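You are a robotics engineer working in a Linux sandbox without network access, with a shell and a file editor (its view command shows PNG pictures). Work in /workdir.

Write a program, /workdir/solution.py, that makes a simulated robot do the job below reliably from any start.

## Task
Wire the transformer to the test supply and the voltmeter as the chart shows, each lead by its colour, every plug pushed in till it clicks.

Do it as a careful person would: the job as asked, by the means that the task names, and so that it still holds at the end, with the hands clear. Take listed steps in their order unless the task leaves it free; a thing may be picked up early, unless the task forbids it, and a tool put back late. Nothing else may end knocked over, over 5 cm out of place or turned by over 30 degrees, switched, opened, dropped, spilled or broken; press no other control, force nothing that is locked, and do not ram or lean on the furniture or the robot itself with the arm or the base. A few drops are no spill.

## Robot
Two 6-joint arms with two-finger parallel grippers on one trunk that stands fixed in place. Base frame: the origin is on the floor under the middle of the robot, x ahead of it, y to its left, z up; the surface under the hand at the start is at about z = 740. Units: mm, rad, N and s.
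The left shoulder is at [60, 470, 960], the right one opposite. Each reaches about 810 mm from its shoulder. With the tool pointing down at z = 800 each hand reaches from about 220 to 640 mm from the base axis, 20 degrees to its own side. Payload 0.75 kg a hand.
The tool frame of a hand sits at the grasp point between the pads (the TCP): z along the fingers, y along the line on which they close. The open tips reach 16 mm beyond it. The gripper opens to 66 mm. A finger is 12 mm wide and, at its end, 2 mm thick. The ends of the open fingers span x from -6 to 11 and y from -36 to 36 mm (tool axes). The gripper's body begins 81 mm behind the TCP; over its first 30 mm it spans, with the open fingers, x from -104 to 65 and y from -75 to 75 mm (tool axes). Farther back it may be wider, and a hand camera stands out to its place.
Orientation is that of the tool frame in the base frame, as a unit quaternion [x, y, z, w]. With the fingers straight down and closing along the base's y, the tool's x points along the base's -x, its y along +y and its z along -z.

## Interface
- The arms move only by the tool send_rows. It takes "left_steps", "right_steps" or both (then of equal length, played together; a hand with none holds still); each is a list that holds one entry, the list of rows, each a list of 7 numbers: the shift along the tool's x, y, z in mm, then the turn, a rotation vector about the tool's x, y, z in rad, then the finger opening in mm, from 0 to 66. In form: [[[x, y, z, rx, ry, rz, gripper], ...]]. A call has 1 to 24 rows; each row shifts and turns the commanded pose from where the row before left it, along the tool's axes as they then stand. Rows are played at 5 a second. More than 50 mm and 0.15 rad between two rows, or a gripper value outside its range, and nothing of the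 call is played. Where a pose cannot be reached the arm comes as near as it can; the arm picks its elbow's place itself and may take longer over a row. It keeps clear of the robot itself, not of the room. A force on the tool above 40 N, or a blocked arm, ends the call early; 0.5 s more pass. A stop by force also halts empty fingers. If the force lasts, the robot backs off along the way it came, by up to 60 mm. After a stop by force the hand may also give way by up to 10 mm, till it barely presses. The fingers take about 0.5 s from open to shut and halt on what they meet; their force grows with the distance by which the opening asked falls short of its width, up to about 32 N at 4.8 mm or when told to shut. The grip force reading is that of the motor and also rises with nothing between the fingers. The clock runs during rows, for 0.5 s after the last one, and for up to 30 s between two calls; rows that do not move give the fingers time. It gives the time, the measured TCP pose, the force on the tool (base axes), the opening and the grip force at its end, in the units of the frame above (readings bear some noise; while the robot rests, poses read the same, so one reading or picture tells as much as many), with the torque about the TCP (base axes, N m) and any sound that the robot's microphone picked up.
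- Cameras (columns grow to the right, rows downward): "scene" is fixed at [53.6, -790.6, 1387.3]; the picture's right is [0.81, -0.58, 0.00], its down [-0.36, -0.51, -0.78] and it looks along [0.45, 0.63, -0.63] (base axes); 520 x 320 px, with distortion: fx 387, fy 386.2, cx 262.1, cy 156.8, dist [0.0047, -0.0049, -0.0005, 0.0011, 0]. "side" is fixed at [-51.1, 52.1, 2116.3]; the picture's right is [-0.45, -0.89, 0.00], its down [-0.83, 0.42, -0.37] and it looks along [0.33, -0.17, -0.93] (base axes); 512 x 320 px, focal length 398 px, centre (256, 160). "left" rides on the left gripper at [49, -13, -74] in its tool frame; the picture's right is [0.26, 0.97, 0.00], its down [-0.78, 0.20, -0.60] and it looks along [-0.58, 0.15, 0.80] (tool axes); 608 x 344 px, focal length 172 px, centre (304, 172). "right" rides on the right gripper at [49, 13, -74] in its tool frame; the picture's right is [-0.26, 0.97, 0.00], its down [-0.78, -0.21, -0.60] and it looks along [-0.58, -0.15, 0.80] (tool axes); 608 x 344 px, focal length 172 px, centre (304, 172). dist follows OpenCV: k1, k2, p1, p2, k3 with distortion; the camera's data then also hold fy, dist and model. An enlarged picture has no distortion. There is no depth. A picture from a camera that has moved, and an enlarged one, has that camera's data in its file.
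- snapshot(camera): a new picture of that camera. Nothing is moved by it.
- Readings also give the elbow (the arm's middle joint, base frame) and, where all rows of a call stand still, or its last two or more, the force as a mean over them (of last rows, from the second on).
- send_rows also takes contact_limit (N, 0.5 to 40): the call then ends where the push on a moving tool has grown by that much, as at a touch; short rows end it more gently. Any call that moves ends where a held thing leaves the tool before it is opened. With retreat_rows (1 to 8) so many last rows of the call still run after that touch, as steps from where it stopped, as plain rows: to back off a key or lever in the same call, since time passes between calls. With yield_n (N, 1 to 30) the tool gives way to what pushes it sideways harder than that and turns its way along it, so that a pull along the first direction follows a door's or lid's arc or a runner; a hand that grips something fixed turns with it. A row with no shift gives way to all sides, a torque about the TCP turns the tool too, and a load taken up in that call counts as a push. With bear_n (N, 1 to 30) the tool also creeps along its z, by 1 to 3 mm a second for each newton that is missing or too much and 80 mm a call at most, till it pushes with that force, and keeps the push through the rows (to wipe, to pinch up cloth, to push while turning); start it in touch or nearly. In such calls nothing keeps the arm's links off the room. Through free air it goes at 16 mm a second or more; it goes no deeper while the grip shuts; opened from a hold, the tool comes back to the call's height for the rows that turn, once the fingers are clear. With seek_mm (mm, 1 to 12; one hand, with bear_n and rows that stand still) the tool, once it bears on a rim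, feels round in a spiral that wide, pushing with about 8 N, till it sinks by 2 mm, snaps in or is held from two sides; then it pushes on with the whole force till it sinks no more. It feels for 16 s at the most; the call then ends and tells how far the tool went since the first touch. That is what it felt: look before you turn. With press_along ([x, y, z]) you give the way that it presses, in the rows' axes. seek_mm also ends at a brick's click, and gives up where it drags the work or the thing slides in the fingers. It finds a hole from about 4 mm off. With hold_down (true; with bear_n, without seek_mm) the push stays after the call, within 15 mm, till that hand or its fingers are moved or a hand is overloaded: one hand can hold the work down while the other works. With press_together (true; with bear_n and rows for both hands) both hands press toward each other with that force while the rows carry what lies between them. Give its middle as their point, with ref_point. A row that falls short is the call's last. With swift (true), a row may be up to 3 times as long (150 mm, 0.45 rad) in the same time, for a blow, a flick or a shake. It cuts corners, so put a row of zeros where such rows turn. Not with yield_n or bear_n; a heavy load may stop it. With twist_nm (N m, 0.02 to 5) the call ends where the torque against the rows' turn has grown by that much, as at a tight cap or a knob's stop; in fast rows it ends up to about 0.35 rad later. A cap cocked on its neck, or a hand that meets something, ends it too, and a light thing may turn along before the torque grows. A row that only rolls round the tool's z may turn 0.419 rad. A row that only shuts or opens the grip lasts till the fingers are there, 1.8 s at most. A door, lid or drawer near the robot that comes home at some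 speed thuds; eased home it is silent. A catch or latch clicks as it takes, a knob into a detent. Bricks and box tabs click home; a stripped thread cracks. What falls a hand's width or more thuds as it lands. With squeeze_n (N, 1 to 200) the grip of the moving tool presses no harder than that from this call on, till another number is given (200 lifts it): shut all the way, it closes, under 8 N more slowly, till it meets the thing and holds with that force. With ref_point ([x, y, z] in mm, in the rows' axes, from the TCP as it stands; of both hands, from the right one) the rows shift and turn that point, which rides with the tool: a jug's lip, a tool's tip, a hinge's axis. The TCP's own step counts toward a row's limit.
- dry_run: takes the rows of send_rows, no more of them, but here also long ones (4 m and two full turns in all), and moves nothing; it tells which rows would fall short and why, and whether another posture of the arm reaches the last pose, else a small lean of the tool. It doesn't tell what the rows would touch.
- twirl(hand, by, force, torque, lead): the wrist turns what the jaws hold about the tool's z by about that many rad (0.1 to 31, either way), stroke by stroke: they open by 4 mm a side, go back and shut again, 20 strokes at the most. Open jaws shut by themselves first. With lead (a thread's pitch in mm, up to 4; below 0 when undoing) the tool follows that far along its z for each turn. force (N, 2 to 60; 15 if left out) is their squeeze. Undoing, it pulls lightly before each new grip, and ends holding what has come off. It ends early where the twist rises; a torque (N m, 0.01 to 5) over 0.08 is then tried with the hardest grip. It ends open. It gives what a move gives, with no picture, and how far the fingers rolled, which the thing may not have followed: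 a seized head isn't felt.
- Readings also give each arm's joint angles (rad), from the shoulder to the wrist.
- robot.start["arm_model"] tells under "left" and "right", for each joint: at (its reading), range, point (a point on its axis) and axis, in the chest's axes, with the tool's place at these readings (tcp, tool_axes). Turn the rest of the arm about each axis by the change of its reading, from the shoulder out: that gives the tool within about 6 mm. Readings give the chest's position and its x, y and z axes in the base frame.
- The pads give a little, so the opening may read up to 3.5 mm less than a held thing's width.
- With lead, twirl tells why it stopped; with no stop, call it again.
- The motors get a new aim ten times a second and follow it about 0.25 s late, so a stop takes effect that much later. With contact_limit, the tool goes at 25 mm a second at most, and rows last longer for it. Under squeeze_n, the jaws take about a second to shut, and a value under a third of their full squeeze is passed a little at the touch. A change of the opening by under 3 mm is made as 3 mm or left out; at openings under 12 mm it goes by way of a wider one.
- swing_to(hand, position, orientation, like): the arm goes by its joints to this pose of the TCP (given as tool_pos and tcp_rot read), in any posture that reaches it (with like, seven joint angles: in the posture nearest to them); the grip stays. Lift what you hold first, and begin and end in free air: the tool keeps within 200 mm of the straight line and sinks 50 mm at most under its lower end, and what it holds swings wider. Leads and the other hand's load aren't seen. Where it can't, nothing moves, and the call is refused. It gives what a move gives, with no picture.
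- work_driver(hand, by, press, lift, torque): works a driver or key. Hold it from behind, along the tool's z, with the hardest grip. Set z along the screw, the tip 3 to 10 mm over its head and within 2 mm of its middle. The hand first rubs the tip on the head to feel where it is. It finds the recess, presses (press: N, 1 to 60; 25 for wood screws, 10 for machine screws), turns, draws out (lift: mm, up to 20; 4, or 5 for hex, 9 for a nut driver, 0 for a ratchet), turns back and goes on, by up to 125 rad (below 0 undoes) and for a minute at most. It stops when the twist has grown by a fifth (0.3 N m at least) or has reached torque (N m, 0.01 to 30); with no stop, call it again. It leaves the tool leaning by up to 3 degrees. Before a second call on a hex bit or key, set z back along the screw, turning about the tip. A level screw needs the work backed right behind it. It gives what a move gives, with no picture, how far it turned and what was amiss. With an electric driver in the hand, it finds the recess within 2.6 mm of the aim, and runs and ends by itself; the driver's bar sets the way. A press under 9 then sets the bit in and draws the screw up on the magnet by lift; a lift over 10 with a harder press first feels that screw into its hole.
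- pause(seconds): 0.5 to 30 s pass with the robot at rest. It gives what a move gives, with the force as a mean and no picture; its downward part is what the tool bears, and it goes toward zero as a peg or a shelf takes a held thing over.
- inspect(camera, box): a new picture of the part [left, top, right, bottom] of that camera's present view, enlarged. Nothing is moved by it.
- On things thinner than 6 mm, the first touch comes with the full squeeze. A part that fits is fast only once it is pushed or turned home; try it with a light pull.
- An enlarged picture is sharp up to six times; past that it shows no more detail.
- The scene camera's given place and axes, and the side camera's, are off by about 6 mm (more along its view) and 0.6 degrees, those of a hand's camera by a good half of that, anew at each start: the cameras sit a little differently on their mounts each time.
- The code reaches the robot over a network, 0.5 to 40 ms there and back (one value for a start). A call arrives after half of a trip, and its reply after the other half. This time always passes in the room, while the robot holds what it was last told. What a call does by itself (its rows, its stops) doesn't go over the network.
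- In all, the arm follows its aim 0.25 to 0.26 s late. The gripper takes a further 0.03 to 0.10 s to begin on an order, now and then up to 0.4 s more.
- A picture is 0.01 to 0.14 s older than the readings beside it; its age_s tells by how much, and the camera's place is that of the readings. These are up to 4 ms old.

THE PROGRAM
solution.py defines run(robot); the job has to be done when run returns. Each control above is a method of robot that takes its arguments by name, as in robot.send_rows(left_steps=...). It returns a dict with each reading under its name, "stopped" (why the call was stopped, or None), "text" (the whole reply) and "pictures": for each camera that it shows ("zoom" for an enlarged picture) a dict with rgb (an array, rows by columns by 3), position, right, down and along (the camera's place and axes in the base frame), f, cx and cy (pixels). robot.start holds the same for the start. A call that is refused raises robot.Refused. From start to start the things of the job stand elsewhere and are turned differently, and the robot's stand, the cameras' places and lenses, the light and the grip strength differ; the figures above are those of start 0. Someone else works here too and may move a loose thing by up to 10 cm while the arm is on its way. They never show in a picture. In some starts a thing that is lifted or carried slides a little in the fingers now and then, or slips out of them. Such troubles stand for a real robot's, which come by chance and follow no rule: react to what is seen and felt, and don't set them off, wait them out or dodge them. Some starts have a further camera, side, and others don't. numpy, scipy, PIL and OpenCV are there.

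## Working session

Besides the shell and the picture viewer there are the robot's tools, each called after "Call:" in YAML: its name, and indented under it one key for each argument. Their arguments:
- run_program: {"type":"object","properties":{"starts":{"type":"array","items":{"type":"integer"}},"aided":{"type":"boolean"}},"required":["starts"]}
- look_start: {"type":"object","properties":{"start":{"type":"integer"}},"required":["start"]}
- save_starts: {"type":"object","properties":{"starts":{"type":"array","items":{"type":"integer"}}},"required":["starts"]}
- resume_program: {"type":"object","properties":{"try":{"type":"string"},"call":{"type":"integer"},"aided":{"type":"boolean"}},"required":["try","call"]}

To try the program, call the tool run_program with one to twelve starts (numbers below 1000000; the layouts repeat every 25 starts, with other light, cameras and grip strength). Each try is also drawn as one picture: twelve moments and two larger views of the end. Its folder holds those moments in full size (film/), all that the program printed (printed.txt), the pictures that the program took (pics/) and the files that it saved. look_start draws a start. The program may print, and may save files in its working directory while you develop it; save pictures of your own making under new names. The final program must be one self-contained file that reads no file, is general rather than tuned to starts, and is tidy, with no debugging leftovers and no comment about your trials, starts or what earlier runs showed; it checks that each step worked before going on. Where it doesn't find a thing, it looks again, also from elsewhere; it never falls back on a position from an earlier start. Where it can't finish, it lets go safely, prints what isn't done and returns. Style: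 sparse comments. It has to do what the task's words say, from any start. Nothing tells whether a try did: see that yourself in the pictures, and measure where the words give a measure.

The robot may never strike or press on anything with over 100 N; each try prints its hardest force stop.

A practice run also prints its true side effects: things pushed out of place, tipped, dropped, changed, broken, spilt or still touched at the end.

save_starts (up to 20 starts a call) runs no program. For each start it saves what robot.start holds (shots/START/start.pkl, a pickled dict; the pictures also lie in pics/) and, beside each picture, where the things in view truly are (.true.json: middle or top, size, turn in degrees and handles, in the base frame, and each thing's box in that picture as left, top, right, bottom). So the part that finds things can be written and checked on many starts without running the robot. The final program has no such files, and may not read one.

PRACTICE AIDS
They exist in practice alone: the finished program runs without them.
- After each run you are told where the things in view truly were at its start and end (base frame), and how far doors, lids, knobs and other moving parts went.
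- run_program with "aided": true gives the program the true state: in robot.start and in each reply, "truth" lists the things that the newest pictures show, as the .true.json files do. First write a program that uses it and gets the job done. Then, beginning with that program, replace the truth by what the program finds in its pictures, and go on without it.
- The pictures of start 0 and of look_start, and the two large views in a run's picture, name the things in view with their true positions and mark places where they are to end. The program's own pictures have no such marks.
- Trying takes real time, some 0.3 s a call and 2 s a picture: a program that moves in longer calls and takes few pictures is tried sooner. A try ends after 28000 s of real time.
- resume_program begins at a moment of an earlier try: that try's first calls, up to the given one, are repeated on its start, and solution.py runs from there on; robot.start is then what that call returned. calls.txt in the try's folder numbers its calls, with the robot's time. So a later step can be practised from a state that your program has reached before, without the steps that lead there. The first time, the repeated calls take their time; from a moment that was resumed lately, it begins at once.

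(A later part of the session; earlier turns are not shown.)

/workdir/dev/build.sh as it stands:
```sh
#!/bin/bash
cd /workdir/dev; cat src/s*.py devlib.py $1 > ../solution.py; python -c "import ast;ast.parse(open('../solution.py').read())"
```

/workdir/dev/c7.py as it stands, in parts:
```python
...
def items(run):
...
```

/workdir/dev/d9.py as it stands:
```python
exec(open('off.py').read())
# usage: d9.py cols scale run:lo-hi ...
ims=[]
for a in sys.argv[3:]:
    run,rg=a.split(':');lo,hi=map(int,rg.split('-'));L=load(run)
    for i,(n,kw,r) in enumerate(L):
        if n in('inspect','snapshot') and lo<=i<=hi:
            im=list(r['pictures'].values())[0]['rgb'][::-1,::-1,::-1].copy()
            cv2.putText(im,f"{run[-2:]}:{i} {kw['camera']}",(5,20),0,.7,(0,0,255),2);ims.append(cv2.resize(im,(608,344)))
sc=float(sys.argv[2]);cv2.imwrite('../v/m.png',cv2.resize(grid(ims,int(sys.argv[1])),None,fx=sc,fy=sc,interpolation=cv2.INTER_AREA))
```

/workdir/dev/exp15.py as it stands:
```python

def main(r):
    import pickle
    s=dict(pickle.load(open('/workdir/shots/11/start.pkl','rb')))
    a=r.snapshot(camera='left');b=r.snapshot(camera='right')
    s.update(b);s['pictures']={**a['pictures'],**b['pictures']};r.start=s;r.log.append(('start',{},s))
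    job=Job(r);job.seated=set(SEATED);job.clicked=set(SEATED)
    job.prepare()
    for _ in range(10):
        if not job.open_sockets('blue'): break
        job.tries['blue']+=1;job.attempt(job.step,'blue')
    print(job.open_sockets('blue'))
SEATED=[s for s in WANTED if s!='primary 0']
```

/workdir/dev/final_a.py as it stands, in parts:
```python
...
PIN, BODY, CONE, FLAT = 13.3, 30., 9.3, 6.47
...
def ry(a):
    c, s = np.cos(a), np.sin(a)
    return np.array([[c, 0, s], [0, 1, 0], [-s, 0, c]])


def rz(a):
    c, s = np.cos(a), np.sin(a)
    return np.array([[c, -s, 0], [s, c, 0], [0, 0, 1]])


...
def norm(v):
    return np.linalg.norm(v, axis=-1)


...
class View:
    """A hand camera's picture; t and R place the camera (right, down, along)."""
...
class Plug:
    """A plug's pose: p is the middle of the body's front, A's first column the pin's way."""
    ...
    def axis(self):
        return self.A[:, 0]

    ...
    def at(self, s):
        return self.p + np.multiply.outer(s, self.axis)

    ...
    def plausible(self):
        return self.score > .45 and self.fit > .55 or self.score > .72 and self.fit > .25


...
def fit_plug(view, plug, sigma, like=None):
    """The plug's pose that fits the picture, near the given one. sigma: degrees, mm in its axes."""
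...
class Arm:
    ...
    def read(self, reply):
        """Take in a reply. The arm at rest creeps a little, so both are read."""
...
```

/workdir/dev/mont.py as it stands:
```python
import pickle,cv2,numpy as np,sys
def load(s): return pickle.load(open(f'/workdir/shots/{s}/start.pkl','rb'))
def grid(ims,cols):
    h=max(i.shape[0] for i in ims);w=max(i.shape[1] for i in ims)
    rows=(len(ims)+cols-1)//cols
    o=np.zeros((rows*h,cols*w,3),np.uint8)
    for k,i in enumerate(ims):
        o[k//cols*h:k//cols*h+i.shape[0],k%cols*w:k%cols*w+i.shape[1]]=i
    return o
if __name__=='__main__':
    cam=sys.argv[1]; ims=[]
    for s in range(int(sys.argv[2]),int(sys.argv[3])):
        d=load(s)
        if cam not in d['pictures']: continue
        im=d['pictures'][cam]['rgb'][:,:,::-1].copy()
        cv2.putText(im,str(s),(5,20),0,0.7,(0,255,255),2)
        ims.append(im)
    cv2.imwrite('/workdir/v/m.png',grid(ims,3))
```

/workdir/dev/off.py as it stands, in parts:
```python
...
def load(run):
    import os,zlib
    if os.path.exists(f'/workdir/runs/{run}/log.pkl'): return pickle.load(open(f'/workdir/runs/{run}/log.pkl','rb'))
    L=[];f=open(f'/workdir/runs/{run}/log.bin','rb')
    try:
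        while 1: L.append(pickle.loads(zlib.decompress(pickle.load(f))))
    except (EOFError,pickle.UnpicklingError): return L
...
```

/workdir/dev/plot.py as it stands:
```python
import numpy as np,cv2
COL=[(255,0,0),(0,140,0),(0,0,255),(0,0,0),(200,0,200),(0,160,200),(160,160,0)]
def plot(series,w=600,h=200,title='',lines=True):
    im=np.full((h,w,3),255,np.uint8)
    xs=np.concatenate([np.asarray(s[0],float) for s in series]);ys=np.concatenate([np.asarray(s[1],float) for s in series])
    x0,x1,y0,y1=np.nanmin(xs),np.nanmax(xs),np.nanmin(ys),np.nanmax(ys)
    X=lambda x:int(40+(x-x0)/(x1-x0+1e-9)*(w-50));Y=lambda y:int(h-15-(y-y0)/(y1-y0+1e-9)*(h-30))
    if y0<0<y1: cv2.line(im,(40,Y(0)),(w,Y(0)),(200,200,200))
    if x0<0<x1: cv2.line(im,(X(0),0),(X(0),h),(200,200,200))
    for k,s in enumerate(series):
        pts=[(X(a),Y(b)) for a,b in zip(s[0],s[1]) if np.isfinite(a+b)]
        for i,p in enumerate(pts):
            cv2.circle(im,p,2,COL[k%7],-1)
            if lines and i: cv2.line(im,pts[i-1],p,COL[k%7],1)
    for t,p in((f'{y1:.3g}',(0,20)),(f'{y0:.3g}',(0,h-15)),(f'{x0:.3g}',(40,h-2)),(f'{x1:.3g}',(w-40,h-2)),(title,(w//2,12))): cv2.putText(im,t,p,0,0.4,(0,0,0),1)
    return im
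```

Call:
resume_program:
  try: "041_start33311"
  call: 701
  aided: true

```text
start 33311: the program ran to its end; ended at 797 s after 17 calls; force stops 0; side effects: none; picture: runs/042_start33311/film.png
truly, at the start (base frame, mm): brown lead middle [304.0, -19.0, 744.0]; brown plug middle [390.0, 63.0, 746.0], turned -64.0 degrees; brown plug middle [408.0, -7.0, 747.0], turned -62.0 degrees; blue lead middle [365.0, 197.0, 743.0]; blue plug middle [477.0, 185.0, 746.0], turned -115.0 degrees; blue plug middle [446.0, 120.0, 746.0], turned -115.0 degrees; green lead middle [329.0, -111.0, 744.0]; green plug middle [437.0, -81.0, 746.0], turned -94.0 degrees; green plug middle [434.0, -152.0, 746.0], turned -92.0 degrees; black lead middle [291.0, -446.0, 743.0]; black plug middle [372.0, -369.0, 746.0], turned -65.0 degrees; black plug middle [402.0, -434.0, 746.0], turned -65.0 degrees; red lead middle [338.0, -219.0, 743.0]; red plug middle [449.0, -202.0, 746.0], turned -100.0 degrees; red plug middle [437.0, -273.0, 746.0], turned -100.0 degrees; rewound transformer middle [587.0, -100.0, 792.0], turned -90.0 degrees
truly, at the end (base frame, mm): brown lead middle [424.0, 36.0, 761.0]; brown plug middle [507.0, 153.0, 788.0], turned -90.0 degrees; brown plug middle [507.0, -80.0, 788.0], turned -91.0 degrees; blue lead middle [398.0, 133.0, 761.0]; blue plug middle [507.0, 115.0, 788.0], turned -90.0 degrees; blue plug middle [450.0, 200.0, 752.0], turned -27.0 degrees; green lead middle [405.0, 35.0, 762.0]; green plug middle [506.0, 77.0, 788.0], turned -90.0 degrees; green plug middle [507.0, -8.0, 788.0], turned -90.0 degrees; black lead middle [421.0, -210.0, 777.0]; black plug middle [507.0, -285.0, 788.0], turned -91.0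 degrees; black plug middle [507.0, -126.0, 788.0], turned -90.0 degrees; red lead middle [405.0, -258.0, 765.0]; red plug middle [507.0, -198.0, 788.0], turned -90.0 degrees; red plug middle [506.0, -325.0, 788.0], turned -90.0 degrees; rewound transformer middle [587.0, -100.0, 792.0], turned -90.0 degrees
```

```bash
cd /workdir/runs; ls | tail -4; head -40 042_start33311/printed.txt | cut -c1-200
```

```text
041_start33320
041_start33321
041_start33323
042_start33311
  SHORT 16 time: 794.5 
Traceback (most recent call last):
  File "solution.py", line 2072, in run
    try: main(r) if 'main' in globals() else Job(r).work()
         ~~~~^^^
  File "solution.py", line 2097, in main
    job.prepare()
    ~~~~~~~~~~~^^
  File "solution.py", line 1981, in prepare
    self.calibrate(arm)
    ~~~~~~~~~~~~~~^^^^^
  File "solution.py", line 1288, in calibrate
    raise Trouble(f'the {arm.side} camera does not find the instruments')
<run_path>.Trouble: the right camera does not find the instruments
```

```bash
cd /workdir/dev; python - <<'E'
exec(open('off.py').read())
L=load('042_start33311')
for i,(n,kw,r) in enumerate(L): print(i,n,list(kw)[:3],r and r.get('time'),r and r.get('right_tool_pos'))
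E
python d9.py 3 .7 042_start33311:0-30
```

```text
0 start [] 753.5 [289.9, -399.2, 1001.1]
1 snapshot ['camera'] None None
2 snapshot ['camera'] None None
3 start [] 0.0 [333.7, -252.1, 1095.4]
4 swing_to ['hand', 'position', 'orientation'] 755.3 [289.6, -399.4, 1000.8]
5 swing_to ['hand', 'position', 'orientation'] 756.1 [289.7, -397.5, 997.2]
6 send_rows ['right_steps'] 758.9 [328.2, -120.1, 997.9]
7 snapshot ['camera'] None None
8 send_rows ['right_steps'] 767.2 [369.3, 50.9, 1103.3]
9 send_rows ['right_steps'] 772.5 [292.3, -42.3, 978.1]
10 send_rows ['right_steps'] 775.5 [339.8, -60.5, 938.3]
11 snapshot ['camera'] None None
12 send_rows ['right_steps'] 781.0 [266.9, -73.7, 908.1]
13 send_rows ['right_steps'] 786.4 [349.5, -161.2, 1036.3]
14 send_rows ['right_steps'] 789.9 [329.5, -119.9, 999.7]
15 snapshot ['camera'] None None
16 send_rows ['right_steps'] 794.5 [322.0, -142.8, 824.3]
17 send_rows ['right_steps'] 796.9 [339.6, -62.7, 935.4]
18 snapshot ['camera'] None None
```

View /workdir/v/m.png

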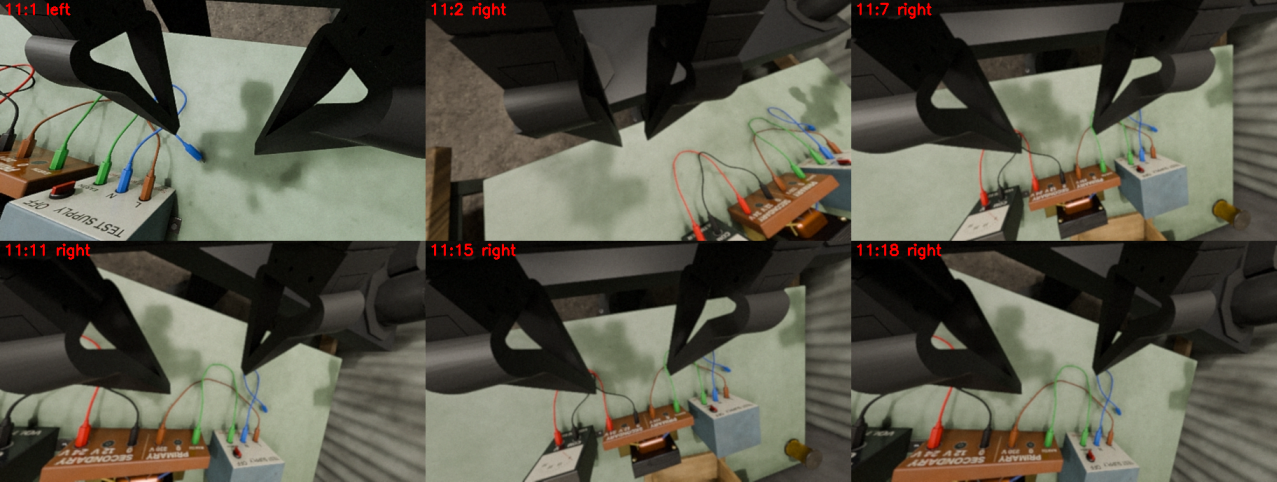

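```bash
cd /workdir/dev; sed -i "s/s.update(b);/s.update(r.pause(seconds=.5));/" exp15.py; ./build.sh exp15.py
```

```text
(no output)
```

Call:
resume_program:
  try: "041_start33311"
  call: 701
  aided: true

```text
start 33311: the program ran to its end; ended at 775 s after 13 calls; force stops 0; side effects: none; picture: runs/043_start33311/film.png
truly, at the start (base frame, mm): brown lead middle [304.0, -19.0, 744.0]; brown plug middle [390.0, 63.0, 746.0], turned -64.0 degrees; brown plug middle [408.0, -7.0, 747.0], turned -62.0 degrees; blue lead middle [365.0, 197.0, 743.0]; blue plug middle [477.0, 185.0, 746.0], turned -115.0 degrees; blue plug middle [446.0, 120.0, 746.0], turned -115.0 degrees; green lead middle [329.0, -111.0, 744.0]; green plug middle [437.0, -81.0, 746.0], turned -94.0 degrees; green plug middle [434.0, -152.0, 746.0], turned -92.0 degrees; black lead middle [291.0, -446.0, 743.0]; black plug middle [372.0, -369.0, 746.0], turned -65.0 degrees; black plug middle [402.0, -434.0, 746.0], turned -65.0 degrees; red lead middle [338.0, -219.0, 743.0]; red plug middle [449.0, -202.0, 746.0], turned -100.0 degrees; red plug middle [437.0, -273.0, 746.0], turned -100.0 degrees; rewound transformer middle [587.0, -100.0, 792.0], turned -90.0 degrees
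truly, at the end (base frame, mm): brown lead middle [424.0, 36.0, 761.0]; brown plug middle [507.0, 153.0, 788.0], turned -90.0 degrees; brown plug middle [507.0, -80.0, 788.0], turned -91.0 degrees; blue lead middle [398.0, 133.0, 761.0]; blue plug middle [507.0, 115.0, 788.0], turned -90.0 degrees; blue plug middle [450.0, 200.0, 752.0], turned -27.0 degrees; green lead middle [405.0, 35.0, 762.0]; green plug middle [506.0, 77.0, 788.0], turned -90.0 degrees; green plug middle [507.0, -8.0, 788.0], turned -90.0 degrees; black lead middle [421.0, -210.0, 777.0]; black plug middle [507.0, -285.0, 788.0], turned -91.0 degrees; black plug middle [507.0, -126.0, 788.0], turned -90.0 degrees; red lead middle [405.0, -258.0, 765.0]; red plug middle [507.0, -198.0, 788.0], turned -90.0 degrees; red plug middle [506.0, -325.0, 788.0], turned -90.0 degrees; rewound transformer middle [587.0, -100.0, 792.0], turned -90.0 degrees
```

```bash
cd /workdir/runs; grep -v "^$" 043_start33311/printed.txt | cut -c1-170 | head -70
```

```text
Traceback (most recent call last):
  File "solution.py", line 2072, in run
    try: main(r) if 'main' in globals() else Job(r).work()
         ~~~~^^^
  File "solution.py", line 2097, in main
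    job.prepare()
    ~~~~~~~~~~~^^
  File "solution.py", line 1981, in prepare
    self.calibrate(arm)
    ~~~~~~~~~~~~~~^^^^^
  File "solution.py", line 1288, in calibrate
    raise Trouble(f'the {arm.side} camera does not find the instruments')
<run_path>.Trouble: the right camera does not find the instruments
```

```bash
cd /workdir/dev; cat > hb.sh <<'E'
#!/bin/bash
cd /workdir/dev; ./build.sh exp15.py; sed -i 's/share > (.66 if doubt > .015 else .5)/share > (.4 if len(self.sightings) < 11 else .5)/' ../solution.py
E
chmod +x hb.sh; ./hb.sh; grep -c "len(self.sightings) < 11" ../solution.py
```

```text
1
```

Call:
resume_program:
  try: "041_start33311"
  call: 701
  aided: true

```text
start 33311: the program ran to its end; ended at 1184 s after 316 calls; force stops 6, the hardest at 40 N; side effects: none; picture: runs/044_start33311/film.png
truly, at the start (base frame, mm): brown lead middle [304.0, -19.0, 744.0]; brown plug middle [390.0, 63.0, 746.0], turned -64.0 degrees; brown plug middle [408.0, -7.0, 747.0], turned -62.0 degrees; blue lead middle [365.0, 197.0, 743.0]; blue plug middle [477.0, 185.0, 746.0], turned -115.0 degrees; blue plug middle [446.0, 120.0, 746.0], turned -115.0 degrees; green lead middle [329.0, -111.0, 744.0]; green plug middle [437.0, -81.0, 746.0], turned -94.0 degrees; green plug middle [434.0, -152.0, 746.0], turned -92.0 degrees; black lead middle [291.0, -446.0, 743.0]; black plug middle [372.0, -369.0, 746.0], turned -65.0 degrees; black plug middle [402.0, -434.0, 746.0], turned -65.0 degrees; red lead middle [338.0, -219.0, 743.0]; red plug middle [449.0, -202.0, 746.0], turned -100.0 degrees; red plug middle [437.0, -273.0, 746.0], turned -100.0 degrees; rewound transformer middle [587.0, -100.0, 792.0], turned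 -90.0 degrees
truly, at the end (base frame, mm): brown lead middle [432.0, 25.0, 759.0]; brown plug middle [507.0, 153.0, 788.0], turned -89.0 degrees; brown plug middle [507.0, -80.0, 788.0], turned -91.0 degrees; blue lead middle [403.0, 139.0, 762.0]; blue plug middle [506.0, 115.0, 788.0], turned -91.0 degrees; blue plug middle [466.0, 198.0, 750.0], turned -27.0 degrees; green lead middle [405.0, 35.0, 762.0]; green plug middle [506.0, 77.0, 788.0], turned -90.0 degrees; green plug middle [507.0, -8.0, 788.0], turned -90.0 degrees; black lead middle [421.0, -210.0, 777.0]; black plug middle [507.0, -285.0, 788.0], turned -91.0 degrees; black plug middle [507.0, -126.0, 788.0], turned -90.0 degrees; red lead middle [405.0, -258.0, 765.0]; red plug middle [507.0, -198.0, 788.0], turned -90.0 degrees; red plug middle [506.0, -325.0, 788.0], turned -90.0 degrees; rewound transformer middle [587.0, -100.0, 792.0], turned -90.0 degrees
```

```bash
cd /workdir/runs; grep -v "^$" 044_start33311/printed.txt | cut -c1-170 | head -70
```

```text
right 10 [-0.33 -0.2   0.17  1.52  0.75 -2.35] [-516.59  102.62 -739.22] [0.05 0.17 0.12] [ 4.69 -3.78 -5.64]
left 12 [-0.89  0.03 -0.28  1.87 -0.3  -1.51] [-520.42  102.11 -741.77] [-0.03  0.23  0.01] [ 1.13  0.94 -0.87]
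  see blue [-32.8 250.8   6.6] 177 0.39 0.19 c0.0 E[-20.6  32.3 -41.4] y177 p1/0 53
  see blue [-67.1 299.7   6.5] -110 0.43 0.30 c0.0 E[ 1.9 -3.6 -5.5] y-173 p9/25 55
  see blue [-65.8 302.8   3.1] 63 0.99 0.66 c0.0 E[ 3.1 -0.9 -8.9] y-0 p-4/25 60
  see blue [-68.9 301.7   8.4] 60 0.99 0.55 c0.0 E[-0.  -2.  -3.6] y-3 p-1/25 66
blue [-69. 302.   8.] 60 c0.0 -> primary 0 ('left', 30, -16) t 807.1 67
  see blue [-70.4 301.5   8.9] 58 0.94 0.53 c0.0 E[-1.5 -2.2 -3.1] y-5 p-1/25 69
  down 0 [ 1.  -1.6  1.2] [-9.2 10.3  6.1]
setback: the fingers shut to 0.0 mm, not on the blue lead
  at 80 
  see blue [-39.2 283.5   6.2] 46 0.99 0.49 c0.2 E[ 1.7 -2.2 -5.8] y-8 p-1/25 87
blue [-39. 283.   6.] 46 c0.2 -> primary 0 None t 828.7 88
 relocate 11.7 left 30 -45 True -114.3 [-108.12  241.18    6.54] -30 -> [-50.   340.     6.47] 97
  down 0 [ 0.4 -0.2  0.8] [-9.5  6.9  7.7]
  STOP 110 stopped in row 6 (left hand): the force on the tool passed its limit at 40 N (the readings are from after the stop); the commanded pose is now the measured one
setback: the lead or the hand caught on something
  at 111 
  transformer 175 178
  transformer at [-0.29 -0.11  0.  ] 0.0
  see blue [-35. 281.   6.] 7 0.84 0.37 c1.0 E[-1.2  1.5 -6. ] y-21 p0/24 126
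blue [-35. 281.   6.] 7 c1.0 -> primary 0 ('left', 35, -8) t 875.0 127
  see blue [-30.9 278.3   3.6] 23 0.92 0.60 c0.1 E[ 2.9 -1.3 -8.4] y-5 p-6/24 129
  down 0 [-0.8 -3.1  1.7] [-17.4   8.   13.5]
setback: the fingers shut to 0.0 mm, not on the blue lead
  at 140 
  see blue [-41.6 300.6   6.3] 33 0.95 0.46 c0.0 E[ 0.2 -1.  -4.7] y-8 p2/23 147
blue [-42. 301.   6.] 33 c0.0 -> primary 0 ('left', 35, -24) t 895.9 148
  see blue [-41.9 300.9   7.3] 36 0.94 0.54 c0.0 E[-0.1 -0.7 -3.7] y-5 p2/23 150
  down 0 [ 1.   1.1 -0.8] [-7.9  6.3  8. ]
setback: the fingers shut to 0.0 mm, not on the blue lead
  at 161 
  see blue [-21.6 281.2   3.8] 26 0.97 0.79 c0.0 E[ 1.3 -2.4 -7.2] y-5 p-5/23 168
blue [-22. 281.   4.] 26 c0.0 -> primary 0 None t 915.2 169
 relocate 12.8 left 30 -45 True -99.3 [-90.64 239.43   6.05] -19 -> [-75.   320.     6.47] 178
  down 0 [ 1.6 -0.2  3.7] [-9.7  9.8 14.6]
  STOP 191 stopped in row 4 (left hand): the held thing left the tool; the commanded pose is now the measured one
setback: the lead slipped out of the fingers
  at 192 
  transformer 187 189
  transformer at [ 0.01 -0.21  0.  ] 0.1
  see blue [-25.3 286.9   7.4] 24 0.84 0.69 c0.5 E[-1.5 -0.7 -2.6] y-17 p-1/16 202
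blue [-25. 287.   7.] 24 c0.5 -> primary 0 None t 956.4 203
 relocate 14.6 left 15 -45 True -64.3 [-58.24 253.86   7.87] 53 -> [-100.    300.      6.47] 212
  down 0 [ 1.5 -0.5  1.5] [-11.6  10.3   6.8]
setback: the fingers shut to 0.0 mm, not on the blue lead
  at 228 
  see blue [-21.1 274.3   7. ] 25 0.93 0.97 c0.0 E[-0.2 -1.3 -2. ] y-11 p-8/13 235
blue [-21. 274.   7.] 25 c0.0 -> primary 0 None t 990.2 236
 relocate 11.0 left 30 0 True -124.3 [-99.8  256.92  10.45] -76 -> [-131.01  201.97   10.45] 245
  down 0 [ 0.4 -0.4  0.8] [-10.1   6.5   8.2]
  STOP 259 stopped in row 3 (left hand): the force on the tool passed its limit at 40 N (the readings are from after the stop); the commanded pose is now the measured one
setback: the lead or the hand caught on something
  at 260 
  SHORT 270 time: 1037.4
  transformer 186 186
  transformer at [-0.1   0.01  0.  ] 0.0
  see blue [-26.9 278.9   7.3] 6 0.87 0.34 c0.9 E[-2.1 -0.6 -2.7] y-19 p-2/16 278
blue [-27. 279.   7.] 6 c0.9 -> primary 0 ('left', 35, -16) t 1042.4 279
 relocate 9.3 left 15 0 True -104.3 [-97.68 265.44   8.32] -78 -> [-75.   320.     6.47] 288
  down 0 [0.8 0.6 0.1] [-10.4   8.5   7.7]
  STOP 302 stopped in row 6 (left hand): the force on the tool passed its limit at 40 N (the readings are from after the stop); the commanded pose is now the measured one
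setback: the lead or the hand caught on something
  at 303 
  transformer 184 186
  transformer at [-0.02 -0.14  0.  ] 0.0
  see blue [-32.9 276.9   7.9] 8 0.91 0.61 c0.0 E[-1.1 -0.7 -2.1] y-20 p-1/18 318
blue [-33. 277.   8.] 8 c0.0 -> primary 0 ('left', 35, -8) t 1092.4 319
 relocate 9.4 left 15 0 True -109.3 [-104.11  266.58    8.28] -74 -> [-50.   340.     6.47] 328
  SHORT 328 time: 1105.5
```

```bash
cd /workdir/dev; cat > h7.py <<'E'
exec(open('off.py').read())
def views(run):
    L=load(run)
    for i,(n,kw,r) in enumerate(L):
        if n=='plug' and list(kw['sigma'])==[4,3,8,4,4,1.5] and L[i-1][0]=='inspect':
            v=View(L[i-1][2]['pictures']['zoom'],kw['t'],kw['R']);v.mask=kw['mask'];yield i,v,Plug(kw['colour'],kw['p'],kw['A'])
def propped(view,plug,slope):
    A=rz(np.radians(plug.yaw))@ry(np.radians(slope))
    z=max(FLAT,1.7+12*np.sin(np.radians(slope)))+15*np.sin(np.radians(slope))
    m=plug.at(-15);m=m+(view.t-m)*(z-m[2])/(view.t[2]-m[2])
    return Plug(plug.colour,m+15*A[:,0],A)
if __name__=='__main__':
  for run in sys.argv[1:]:
    for i,v,g in views(run):
        f=fit_plug(v,g,[4,3,8,4,4,1.5])
        if f.score<.45: continue
        out='%s:%d %-5s d%.0f %.2f %.2f p%.0f z%.0f |'%(run[:3],i,g.colour,norm(v.t-f.p),f.score,f.fit,-np.degrees(np.arcsin(f.axis[2])),f.at(-15)[2])
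        for s in (12,24):
            r=fit_plug(v,propped(v,f,s),[4,5,6,2,2,1.5]);out+='  %.2f %.2f p%.0f z%.0f'%(r.score,r.fit,-np.degrees(np.arcsin(r.axis[2])),r.at(-15)[2])
        print(out)
E
python h7.py 044_start33311 040_start2209 | head -70
```

```text
044:60 blue  d237 0.99 0.66 p4 z3 |  0.84 0.93 p21 z12  0.81 0.82 p25 z13
044:66 blue  d219 0.99 0.57 p1 z8 |  0.97 0.92 p14 z12  0.89 0.95 p24 z13
044:69 blue  d167 0.94 0.53 p1 z9 |  0.76 0.81 p24 z12  0.75 0.81 p25 z13
044:87 blue  d231 0.99 0.43 p0 z7 |  0.88 0.84 p21 z11  0.82 0.83 p25 z13
044:126 blue  d252 0.84 0.37 p-0 z6 |  0.77 0.43 p13 z9  0.71 0.36 p18 z13
044:129 blue  d175 0.92 0.55 p6 z4 |  0.76 0.73 p21 z10  0.71 0.79 p25 z14
044:147 blue  d221 0.95 0.50 p-2 z6 |  0.92 0.63 p8 z9  0.85 0.66 p20 z13
044:150 blue  d172 0.94 0.56 p-2 z7 |  0.84 0.60 p18 z10  0.81 0.63 p21 z13
044:168 blue  d233 0.97 0.79 p5 z4 |  0.86 0.91 p19 z10  0.86 0.91 p19 z13
044:202 blue  d261 0.84 0.69 p1 z7 |  0.72 0.76 p16 z10  0.69 0.70 p18 z14
044:235 blue  d228 0.93 0.97 p8 z7 |  0.88 0.93 p15 z11  0.87 0.95 p16 z12
044:278 blue  d255 0.87 0.36 p2 z7 |  0.83 0.41 p16 z10  0.82 0.43 p16 z12
044:318 blue  d238 0.91 0.61 p1 z8 |  0.77 0.75 p18 z11  0.74 0.67 p20 z13
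044:361 blue  d238 0.93 0.50 p1 z8 |  0.80 0.76 p17 z12  0.80 0.76 p17 z12
040:25 brown d315 0.95 0.72 p-2 z8 |  0.97 0.95 p4 z11  0.97 0.90 p8 z12
040:27 brown d379 0.74 0.95 p3 z7 |  0.74 0.92 p1 z8  0.71 0.53 p9 z12
040:29 green d217 0.99 0.83 p-1 z7 |  0.99 0.81 p0 z7  0.99 0.69 p10 z9
040:31 black d281 0.97 0.53 p1 z6 |  0.97 0.53 p2 z9  0.97 0.19 p15 z14
040:35 red   d238 0.91 0.81 p1 z7 |  0.90 0.84 p3 z8  0.86 0.79 p6 z10
040:37 red   d236 0.93 0.82 p-0 z7 |  0.92 0.86 p0 z9  0.93 0.93 p-0 z15
040:42 black d251 0.82 0.89 p1 z7 |  0.80 0.91 p3 z8  0.79 0.91 p4 z9
040:66 blue  d336 0.48 0.23 p-2 z7 |  0.66 0.12 p20 z11  0.66 0.07 p24 z14
040:68 blue  d307 0.62 1.00 p1 z7 |  0.63 1.00 p5 z8  0.70 0.42 p12 z9
040:72 green d227 0.99 0.94 p-2 z6 |  0.95 0.95 p4 z8  0.98 0.35 p9 z13
040:77 blue  d235 0.97 0.79 p-3 z6 |  0.90 0.83 p4 z9  0.85 0.83 p9 z14
040:83 brown d215 0.98 0.91 p-3 z7 |  0.97 0.89 p-3 z8  0.89 0.86 p11 z9
040:85 brown d227 0.90 0.85 p-1 z7 |  0.88 0.92 p5 z7  0.85 0.85 p9 z9
040:88 brown d160 0.96 0.96 p-2 z6 |  0.96 0.96 p-2 z7  0.96 0.96 p-1 z7
040:174 brown d216 0.99 0.91 p-3 z7 |  0.98 0.91 p-3 z7  0.94 0.86 p8 z9
040:177 brown d166 0.89 0.96 p-3 z6 |  0.88 0.98 p-3 z7  0.84 0.91 p4 z8
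040:259 green d214 0.99 0.69 p-3 z7 |  0.98 0.71 p-3 z8  0.98 0.98 p2 z16
040:261 green d236 0.95 0.95 p0 z6 |  0.94 0.95 p3 z7  0.93 0.83 p8 z9
040:265 green d161 0.94 0.82 p-4 z6 |  0.94 0.98 p-2 z10  0.94 0.98 p-2 z10
040:341 green d217 0.99 0.95 p0 z6 |  0.99 0.95 p0 z7  0.99 0.82 p10 z10
040:345 green d159 0.90 0.85 p-3 z9 |  0.90 0.85 p-3 z9  0.90 0.85 p-3 z10
040:438 blue  d221 1.00 0.89 p-1 z7 |  1.00 0.89 p0 z7  1.00 0.56 p11 z12
040:447 blue  d217 1.00 0.84 p0 z7 |  1.00 0.84 p1 z7  1.00 0.84 p3 z7
040:450 blue  d163 0.97 0.83 p-3 z6 |  0.92 0.78 p3 z7  0.88 0.81 p8 z9
040:534 blue  d216 1.00 0.95 p1 z6 |  1.00 0.94 p2 z7  1.00 0.90 p5 z9
040:537 blue  d167 0.94 0.82 p1 z6 |  0.92 0.84 p4 z7  0.89 0.79 p7 z8
040:555 blue  d217 1.00 0.88 p-0 z7 |  1.00 0.89 p1 z7  1.00 0.86 p4 z8
040:569 blue  d153 0.97 0.96 p1 z7 |  0.97 0.96 p3 z7  0.88 0.61 p17 z9
040:594 blue  d226 0.96 0.98 p-1 z6 |  0.98 0.79 p-1 z9  0.96 0.71 p15 z12
040:597 blue  d164 0.96 0.63 p-3 z8 |  0.96 0.79 p-0 z15  0.95 0.78 p0 z16
040:675 red   d218 0.98 0.77 p-2 z7 |  0.98 0.74 p-0 z7  0.89 0.64 p13 z10
040:677 red   d233 0.86 0.95 p-0 z7 |  0.85 0.95 p3 z8  0.78 0.92 p12 z11
040:680 red   d167 0.96 0.78 p-4 z6 |  0.94 0.88 p-2 z11  0.93 0.89 p-2 z11
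040:764 red   d219 0.98 0.82 p-3 z7 |  0.98 0.82 p-3 z7  0.90 0.75 p11 z9
040:767 red   d171 0.94 0.79 p-4 z6 |  0.93 0.91 p-3 z9  0.84 0.81 p8 z10
040:851 black d238 0.86 0.92 p2 z7 |  0.85 0.92 p3 z7  0.83 0.90 p7 z9
040:853 black d222 0.94 0.96 p-3 z6 |  0.94 0.96 p-3 z7  0.88 0.91 p11 z9
040:856 black d164 0.76 0.85 p-4 z6 |  0.73 0.27 p8 z8  0.70 0.32 p9 z13
040:948 black d213 0.94 0.81 p-0 z7 |  0.94 0.81 p1 z7  0.92 0.66 p14 z9
040:951 black d165 0.93 0.98 p-4 z7 |  0.93 0.98 p-3 z7  0.93 0.98 p-3 z7
```

```bash
cd /workdir/dev; cat > h8.py <<'E'
exec(open('h7.py').read().split("if __name__")[0])
import os,collections
H=collections.Counter()
for run in sorted(os.listdir('../runs')):
  if run[:3]==sys.argv[1]:
    for i,v,g in views(run):
        f=fit_plug(v,g,[4,3,8,4,4,1.5])
        if not f.plausible(): continue
        r=fit_plug(v,propped(v,f,15),[4,5,6,2,2,1.5]);p=-np.degrees(np.arcsin(r.axis[2]));H[int(p//3*3)]+=1
        if p>8.5: print('%s:%d %-5s d%.0f %.2f %.2f p%.0f z%.0f | %.2f %.2f p%.0f z%.0f'%(run,i,g.colour,norm(v.t-f.p),f.score,f.fit,-np.degrees(np.arcsin(f.axis[2])),f.at(-15)[2],r.score,r.fit,p,r.at(-15)[2]))
print(sorted(H.items()))
E
export OMP_NUM_THREADS=1; python h8.py 039 > /tmp/a.txt 2>&1 & OMP_NUM_THREADS=1 python h8.py 040 > /tmp/b.txt 2>&1; wait; cat /tmp/a.txt /tmp/b.txt
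```

```text
039_start1100:44 black d236 0.55 0.69 p0 z7 | 0.56 0.67 p16 z10
039_start1100:243 green d227 0.86 0.85 p2 z7 | 0.80 0.28 p22 z9
039_start1100:453 blue  d218 1.00 0.89 p2 z7 | 0.99 0.83 p11 z9
039_start1100:838 black d152 0.77 0.79 p-0 z6 | 0.76 0.71 p15 z10
039_start1100:994 black d205 0.94 0.92 p1 z9 | 0.95 0.92 p11 z10
039_start1100:997 black d163 0.91 0.95 p11 z9 | 0.87 0.90 p15 z10
039_start1101:42 green d351 0.61 0.85 p-3 z6 | 0.65 0.32 p11 z10
039_start1101:270 green d220 0.65 0.68 p-2 z7 | 0.66 0.78 p12 z12
039_start1101:482 blue  d281 0.97 1.00 p9 z7 | 0.96 0.85 p11 z10
039_start1101:485 blue  d176 0.91 0.94 p9 z9 | 0.85 0.91 p16 z12
039_start1104:289 blue  d212 0.99 0.75 p-2 z8 | 0.94 0.77 p10 z12
039_start1104:900 green d161 0.91 0.91 p-3 z7 | 0.82 0.78 p12 z10
039_start1107:81 brown d217 0.99 0.72 p-4 z6 | 0.94 0.67 p12 z12
039_start1107:169 brown d216 1.00 0.86 p-1 z7 | 0.95 0.72 p11 z11
039_start1107:562 green d162 0.92 0.82 p-3 z10 | 0.80 0.82 p12 z12
039_start1110:82 green d166 0.93 0.80 p-1 z7 | 0.84 0.82 p11 z9
039_start1111:37 black d263 0.63 0.57 p0 z6 | 0.61 0.58 p13 z12
039_start1111:262 green d247 0.56 0.77 p1 z8 | 0.63 0.56 p9 z11
039_start1111:955 black d270 0.65 0.78 p0 z5 | 0.65 0.72 p10 z10
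039_start1116:75 blue  d211 0.81 0.73 p-1 z6 | 0.82 0.77 p9 z9
039_start1116:264 green d223 0.97 0.96 p3 z6 | 0.94 0.88 p9 z8
039_start1116:918 black d203 0.99 0.89 p-2 z6 | 0.98 0.78 p11 z7
039_start1119:35 red   d234 0.77 0.67 p0 z7 | 0.77 0.47 p9 z8
039_start1119:266 blue  d219 0.64 0.66 p1 z6 | 0.62 0.54 p13 z12
039_start1119:326 blue  d211 0.97 0.65 p-2 z8 | 0.93 0.61 p13 z11
039_start1120:46 black d216 0.66 0.73 p2 z5 | 0.67 0.56 p10 z8
039_start1120:697 black d210 0.96 0.82 p-0 z6 | 0.95 0.58 p19 z8
039_start1120:795 black d210 0.97 0.81 p-1 z7 | 0.95 0.60 p20 z8
039_start1120:883 red   d219 0.74 0.60 p-3 z8 | 0.72 0.51 p15 z12
039_start1122:29 green d255 0.94 0.78 p-0 z7 | 0.90 0.34 p11 z10
039_start1122:82 blue  d281 0.50 0.90 p0 z7 | 0.47 1.00 p9 z10
039_start1122:90 brown d221 0.49 0.77 p0 z6 | 0.45 0.76 p10 z10
039_start1122:182 brown d227 0.90 0.86 p-0 z5 | 0.88 0.67 p12 z9
039_start1122:372 green d163 0.97 0.86 p-3 z10 | 0.93 0.66 p9 z10
039_start1122:571 blue  d275 0.97 0.83 p1 z5 | 0.92 0.85 p9 z9
039_start1123:32 black d306 0.85 0.41 p-3 z5 | 0.79 0.39 p10 z11
039_start1124:340 green d163 0.94 0.67 p-3 z6 | 0.84 0.72 p12 z12
[(-9, 1), (-6, 24), (-3, 185), (0, 69), (3, 95), (6, 48), (9, 19), (12, 7), (15, 3), (18, 2), (21, 1)]
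040_start2202:37 red   d217 1.00 0.86 p-3 z8 | 0.96 0.88 p12 z10
040_start2202:768 black d228 0.66 0.58 p-1 z7 | 0.64 0.52 p15 z9
040_start2203:64 brown d219 0.93 0.77 p-1 z7 | 0.93 0.77 p9 z9
040_start2203:68 blue  d249 0.65 0.71 p-1 z7 | 0.70 0.44 p24 z10
040_start2203:336 green d171 0.92 0.68 p-2 z8 | 0.82 0.80 p11 z11
040_start2203:784 black d234 0.60 0.78 p1 z6 | 0.63 0.26 p13 z10
040_start2203:789 black d175 0.69 0.68 p-1 z7 | 0.60 0.65 p17 z9
040_start2205:84 brown d165 0.99 0.86 p-4 z7 | 0.94 0.77 p9 z8
040_start2205:385 green d161 0.92 0.88 p-2 z9 | 0.83 0.76 p10 z10
040_start2206:27 brown d283 0.86 0.82 p1 z7 | 0.83 0.45 p15 z10
040_start2206:40 black d229 0.84 0.69 p-0 z6 | 0.83 0.54 p10 z10
040_start2206:42 black d217 0.67 0.72 p1 z7 | 0.68 0.55 p10 z8
040_start2208:31 black d247 0.92 0.66 p-0 z6 | 0.96 0.56 p19 z11
040_start2208:33 black d290 0.95 0.49 p1 z7 | 0.96 0.41 p10 z9
040_start2208:176 brown d160 0.81 0.93 p-3 z8 | 0.77 0.82 p10 z9
040_start2208:523 blue  d163 0.97 0.86 p-3 z7 | 0.91 0.71 p9 z10
040_start2209:66 blue  d341 0.60 0.95 p-2 z7 | 0.68 0.02 p13 z10
040_start2209:569 blue  d153 0.97 0.96 p1 z7 | 0.87 0.66 p15 z8
040_start2209:856 black d164 0.76 0.85 p-4 z6 | 0.74 0.21 p10 z11
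040_start2212:328 blue  d270 0.99 0.89 p1 z6 | 0.96 0.67 p12 z10
040_start2213:810 black d230 0.79 0.76 p-2 z6 | 0.76 0.69 p9 z10
040_start2214:356 green d171 0.94 0.96 p-3 z7 | 0.86 0.84 p10 z10
040_start2215:934 black d217 0.76 0.41 p1 z7 | 0.76 0.47 p12 z8
040_start2217:44 black d250 0.86 0.81 p2 z6 | 0.82 0.83 p9 z10
040_start2217:199 brown d233 0.90 0.77 p-1 z6 | 0.86 0.70 p13 z10
040_start2217:556 green d172 0.92 0.66 p-2 z9 | 0.88 0.68 p10 z13
040_start2217:822 black d232 0.79 0.81 p1 z6 | 0.80 0.74 p9 z9
040_start2218:27 brown d302 0.77 0.98 p2 z7 | 0.74 0.34 p13 z10
040_start2218:184 brown d220 0.99 0.86 p-1 z7 | 0.96 0.80 p11 z9
040_start2218:277 blue  d230 0.98 0.76 p-1 z7 | 0.98 0.80 p9 z9
040_start2218:282 blue  d168 0.99 0.82 p-4 z7 | 0.91 0.78 p9 z10
040_start2218:604 green d165 0.87 0.82 p0 z7 | 0.81 0.76 p10 z9
[(-6, 19), (-3, 178), (0, 83), (3, 88), (6, 33), (9, 18), (12, 6), (15, 2), (18, 1), (24, 1)]
```

```bash
cd /workdir; ls; ls dev dev/src; wc -l dev/src/* dev/final_a.py; md5sum dev/final_a.py solution.py; cat dev/final.sh dev/build.sh dev/hb.sh
```

```text
dev
pics
runs
shots
solution.py
start0
v
dev:
G.pkl
a1.py
a10.py
a11.py
a2.py
a3.py
a4.py
a5.py
a6.py
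a7.py
a8.py
a9.py
b1.py
b2.py
b3.py
b4.py
base.py
build.sh
c1.py
c10.py
c11.py
c12.py
c13.py
c14.py
c15.py
c2.py
c3.py
c4.py
c5.py
c6.py
c7.py
c8.py
c9.py
calls.py
ck
ck.pkl
d1.py
d10.py
d2.py
d3.py
d4.py
d5.py
d6.py
d7.py
d8.py
d9.py
devlib.py
e1.py
e2.py
e3.py
exp1.py
exp10.py
exp11.py
exp12.py
exp13.py
exp14.py
exp15.py
exp2.py
exp3.py
exp4.py
exp5.py
exp6.py
exp7.py
exp8.py
exp9.py
f1.py
final.sh
final_a.py
fits.pkl
g.py
g1.py
g2.py
g3.py
g4.py
g5.py
g6.py
g7.py
g8.py
g9.py
h1.py
h2.py
h3.py
h4.py
h5.py
h6.py
h7.py
h8.py
hb.sh
k1.py
k2.py
k3.py
k4.py
k5.py
lay.py
mk.py
mont.py
off.py
old
p.sh
plot.py
pm.py
replay13.py
rp.py
s.sh
src
sub.py
t.sh
vis0.py

dev/src:
s1_geom.py
s2_view.py
s3_plug.py
s4_arm.py
s5_plan.py
s6_job.py
    91 dev/src/s1_geom.py
   245 dev/src/s2_view.py
   333 dev/src/s3_plug.py
   301 dev/src/s4_arm.py
   175 dev/src/s5_plan.py
   881 dev/src/s6_job.py
  1984 dev/final_a.py
  4010 total
195ac846f5bf15f767bc40a0030811e2  dev/final_a.py
8a21c62c54a549f3e5ddbc6348d0df7e  solution.py
#!/bin/bash
cd /workdir/dev; cat src/s*.py | python -c "
import sys,re
out=[]
for l in sys.stdin:
    l=l.rstrip('\n')
    if l.endswith('# DEV'): continue
    out.append(l)
s='\n'.join(out)+'\n'
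compile(s,'solution.py','exec');open('../solution.py','w').write(s)"
wc -l ../solution.py
#!/bin/bash
cd /workdir/dev; cat src/s*.py devlib.py $1 > ../solution.py; python -c "import ast;ast.parse(open('../solution.py').read())"
#!/bin/bash
cd /workdir/dev; ./build.sh exp15.py; sed -i 's/share > (.66 if doubt > .015 else .5)/share > (.4 if len(self.sightings) < 11 else .5)/' ../solution.py
```

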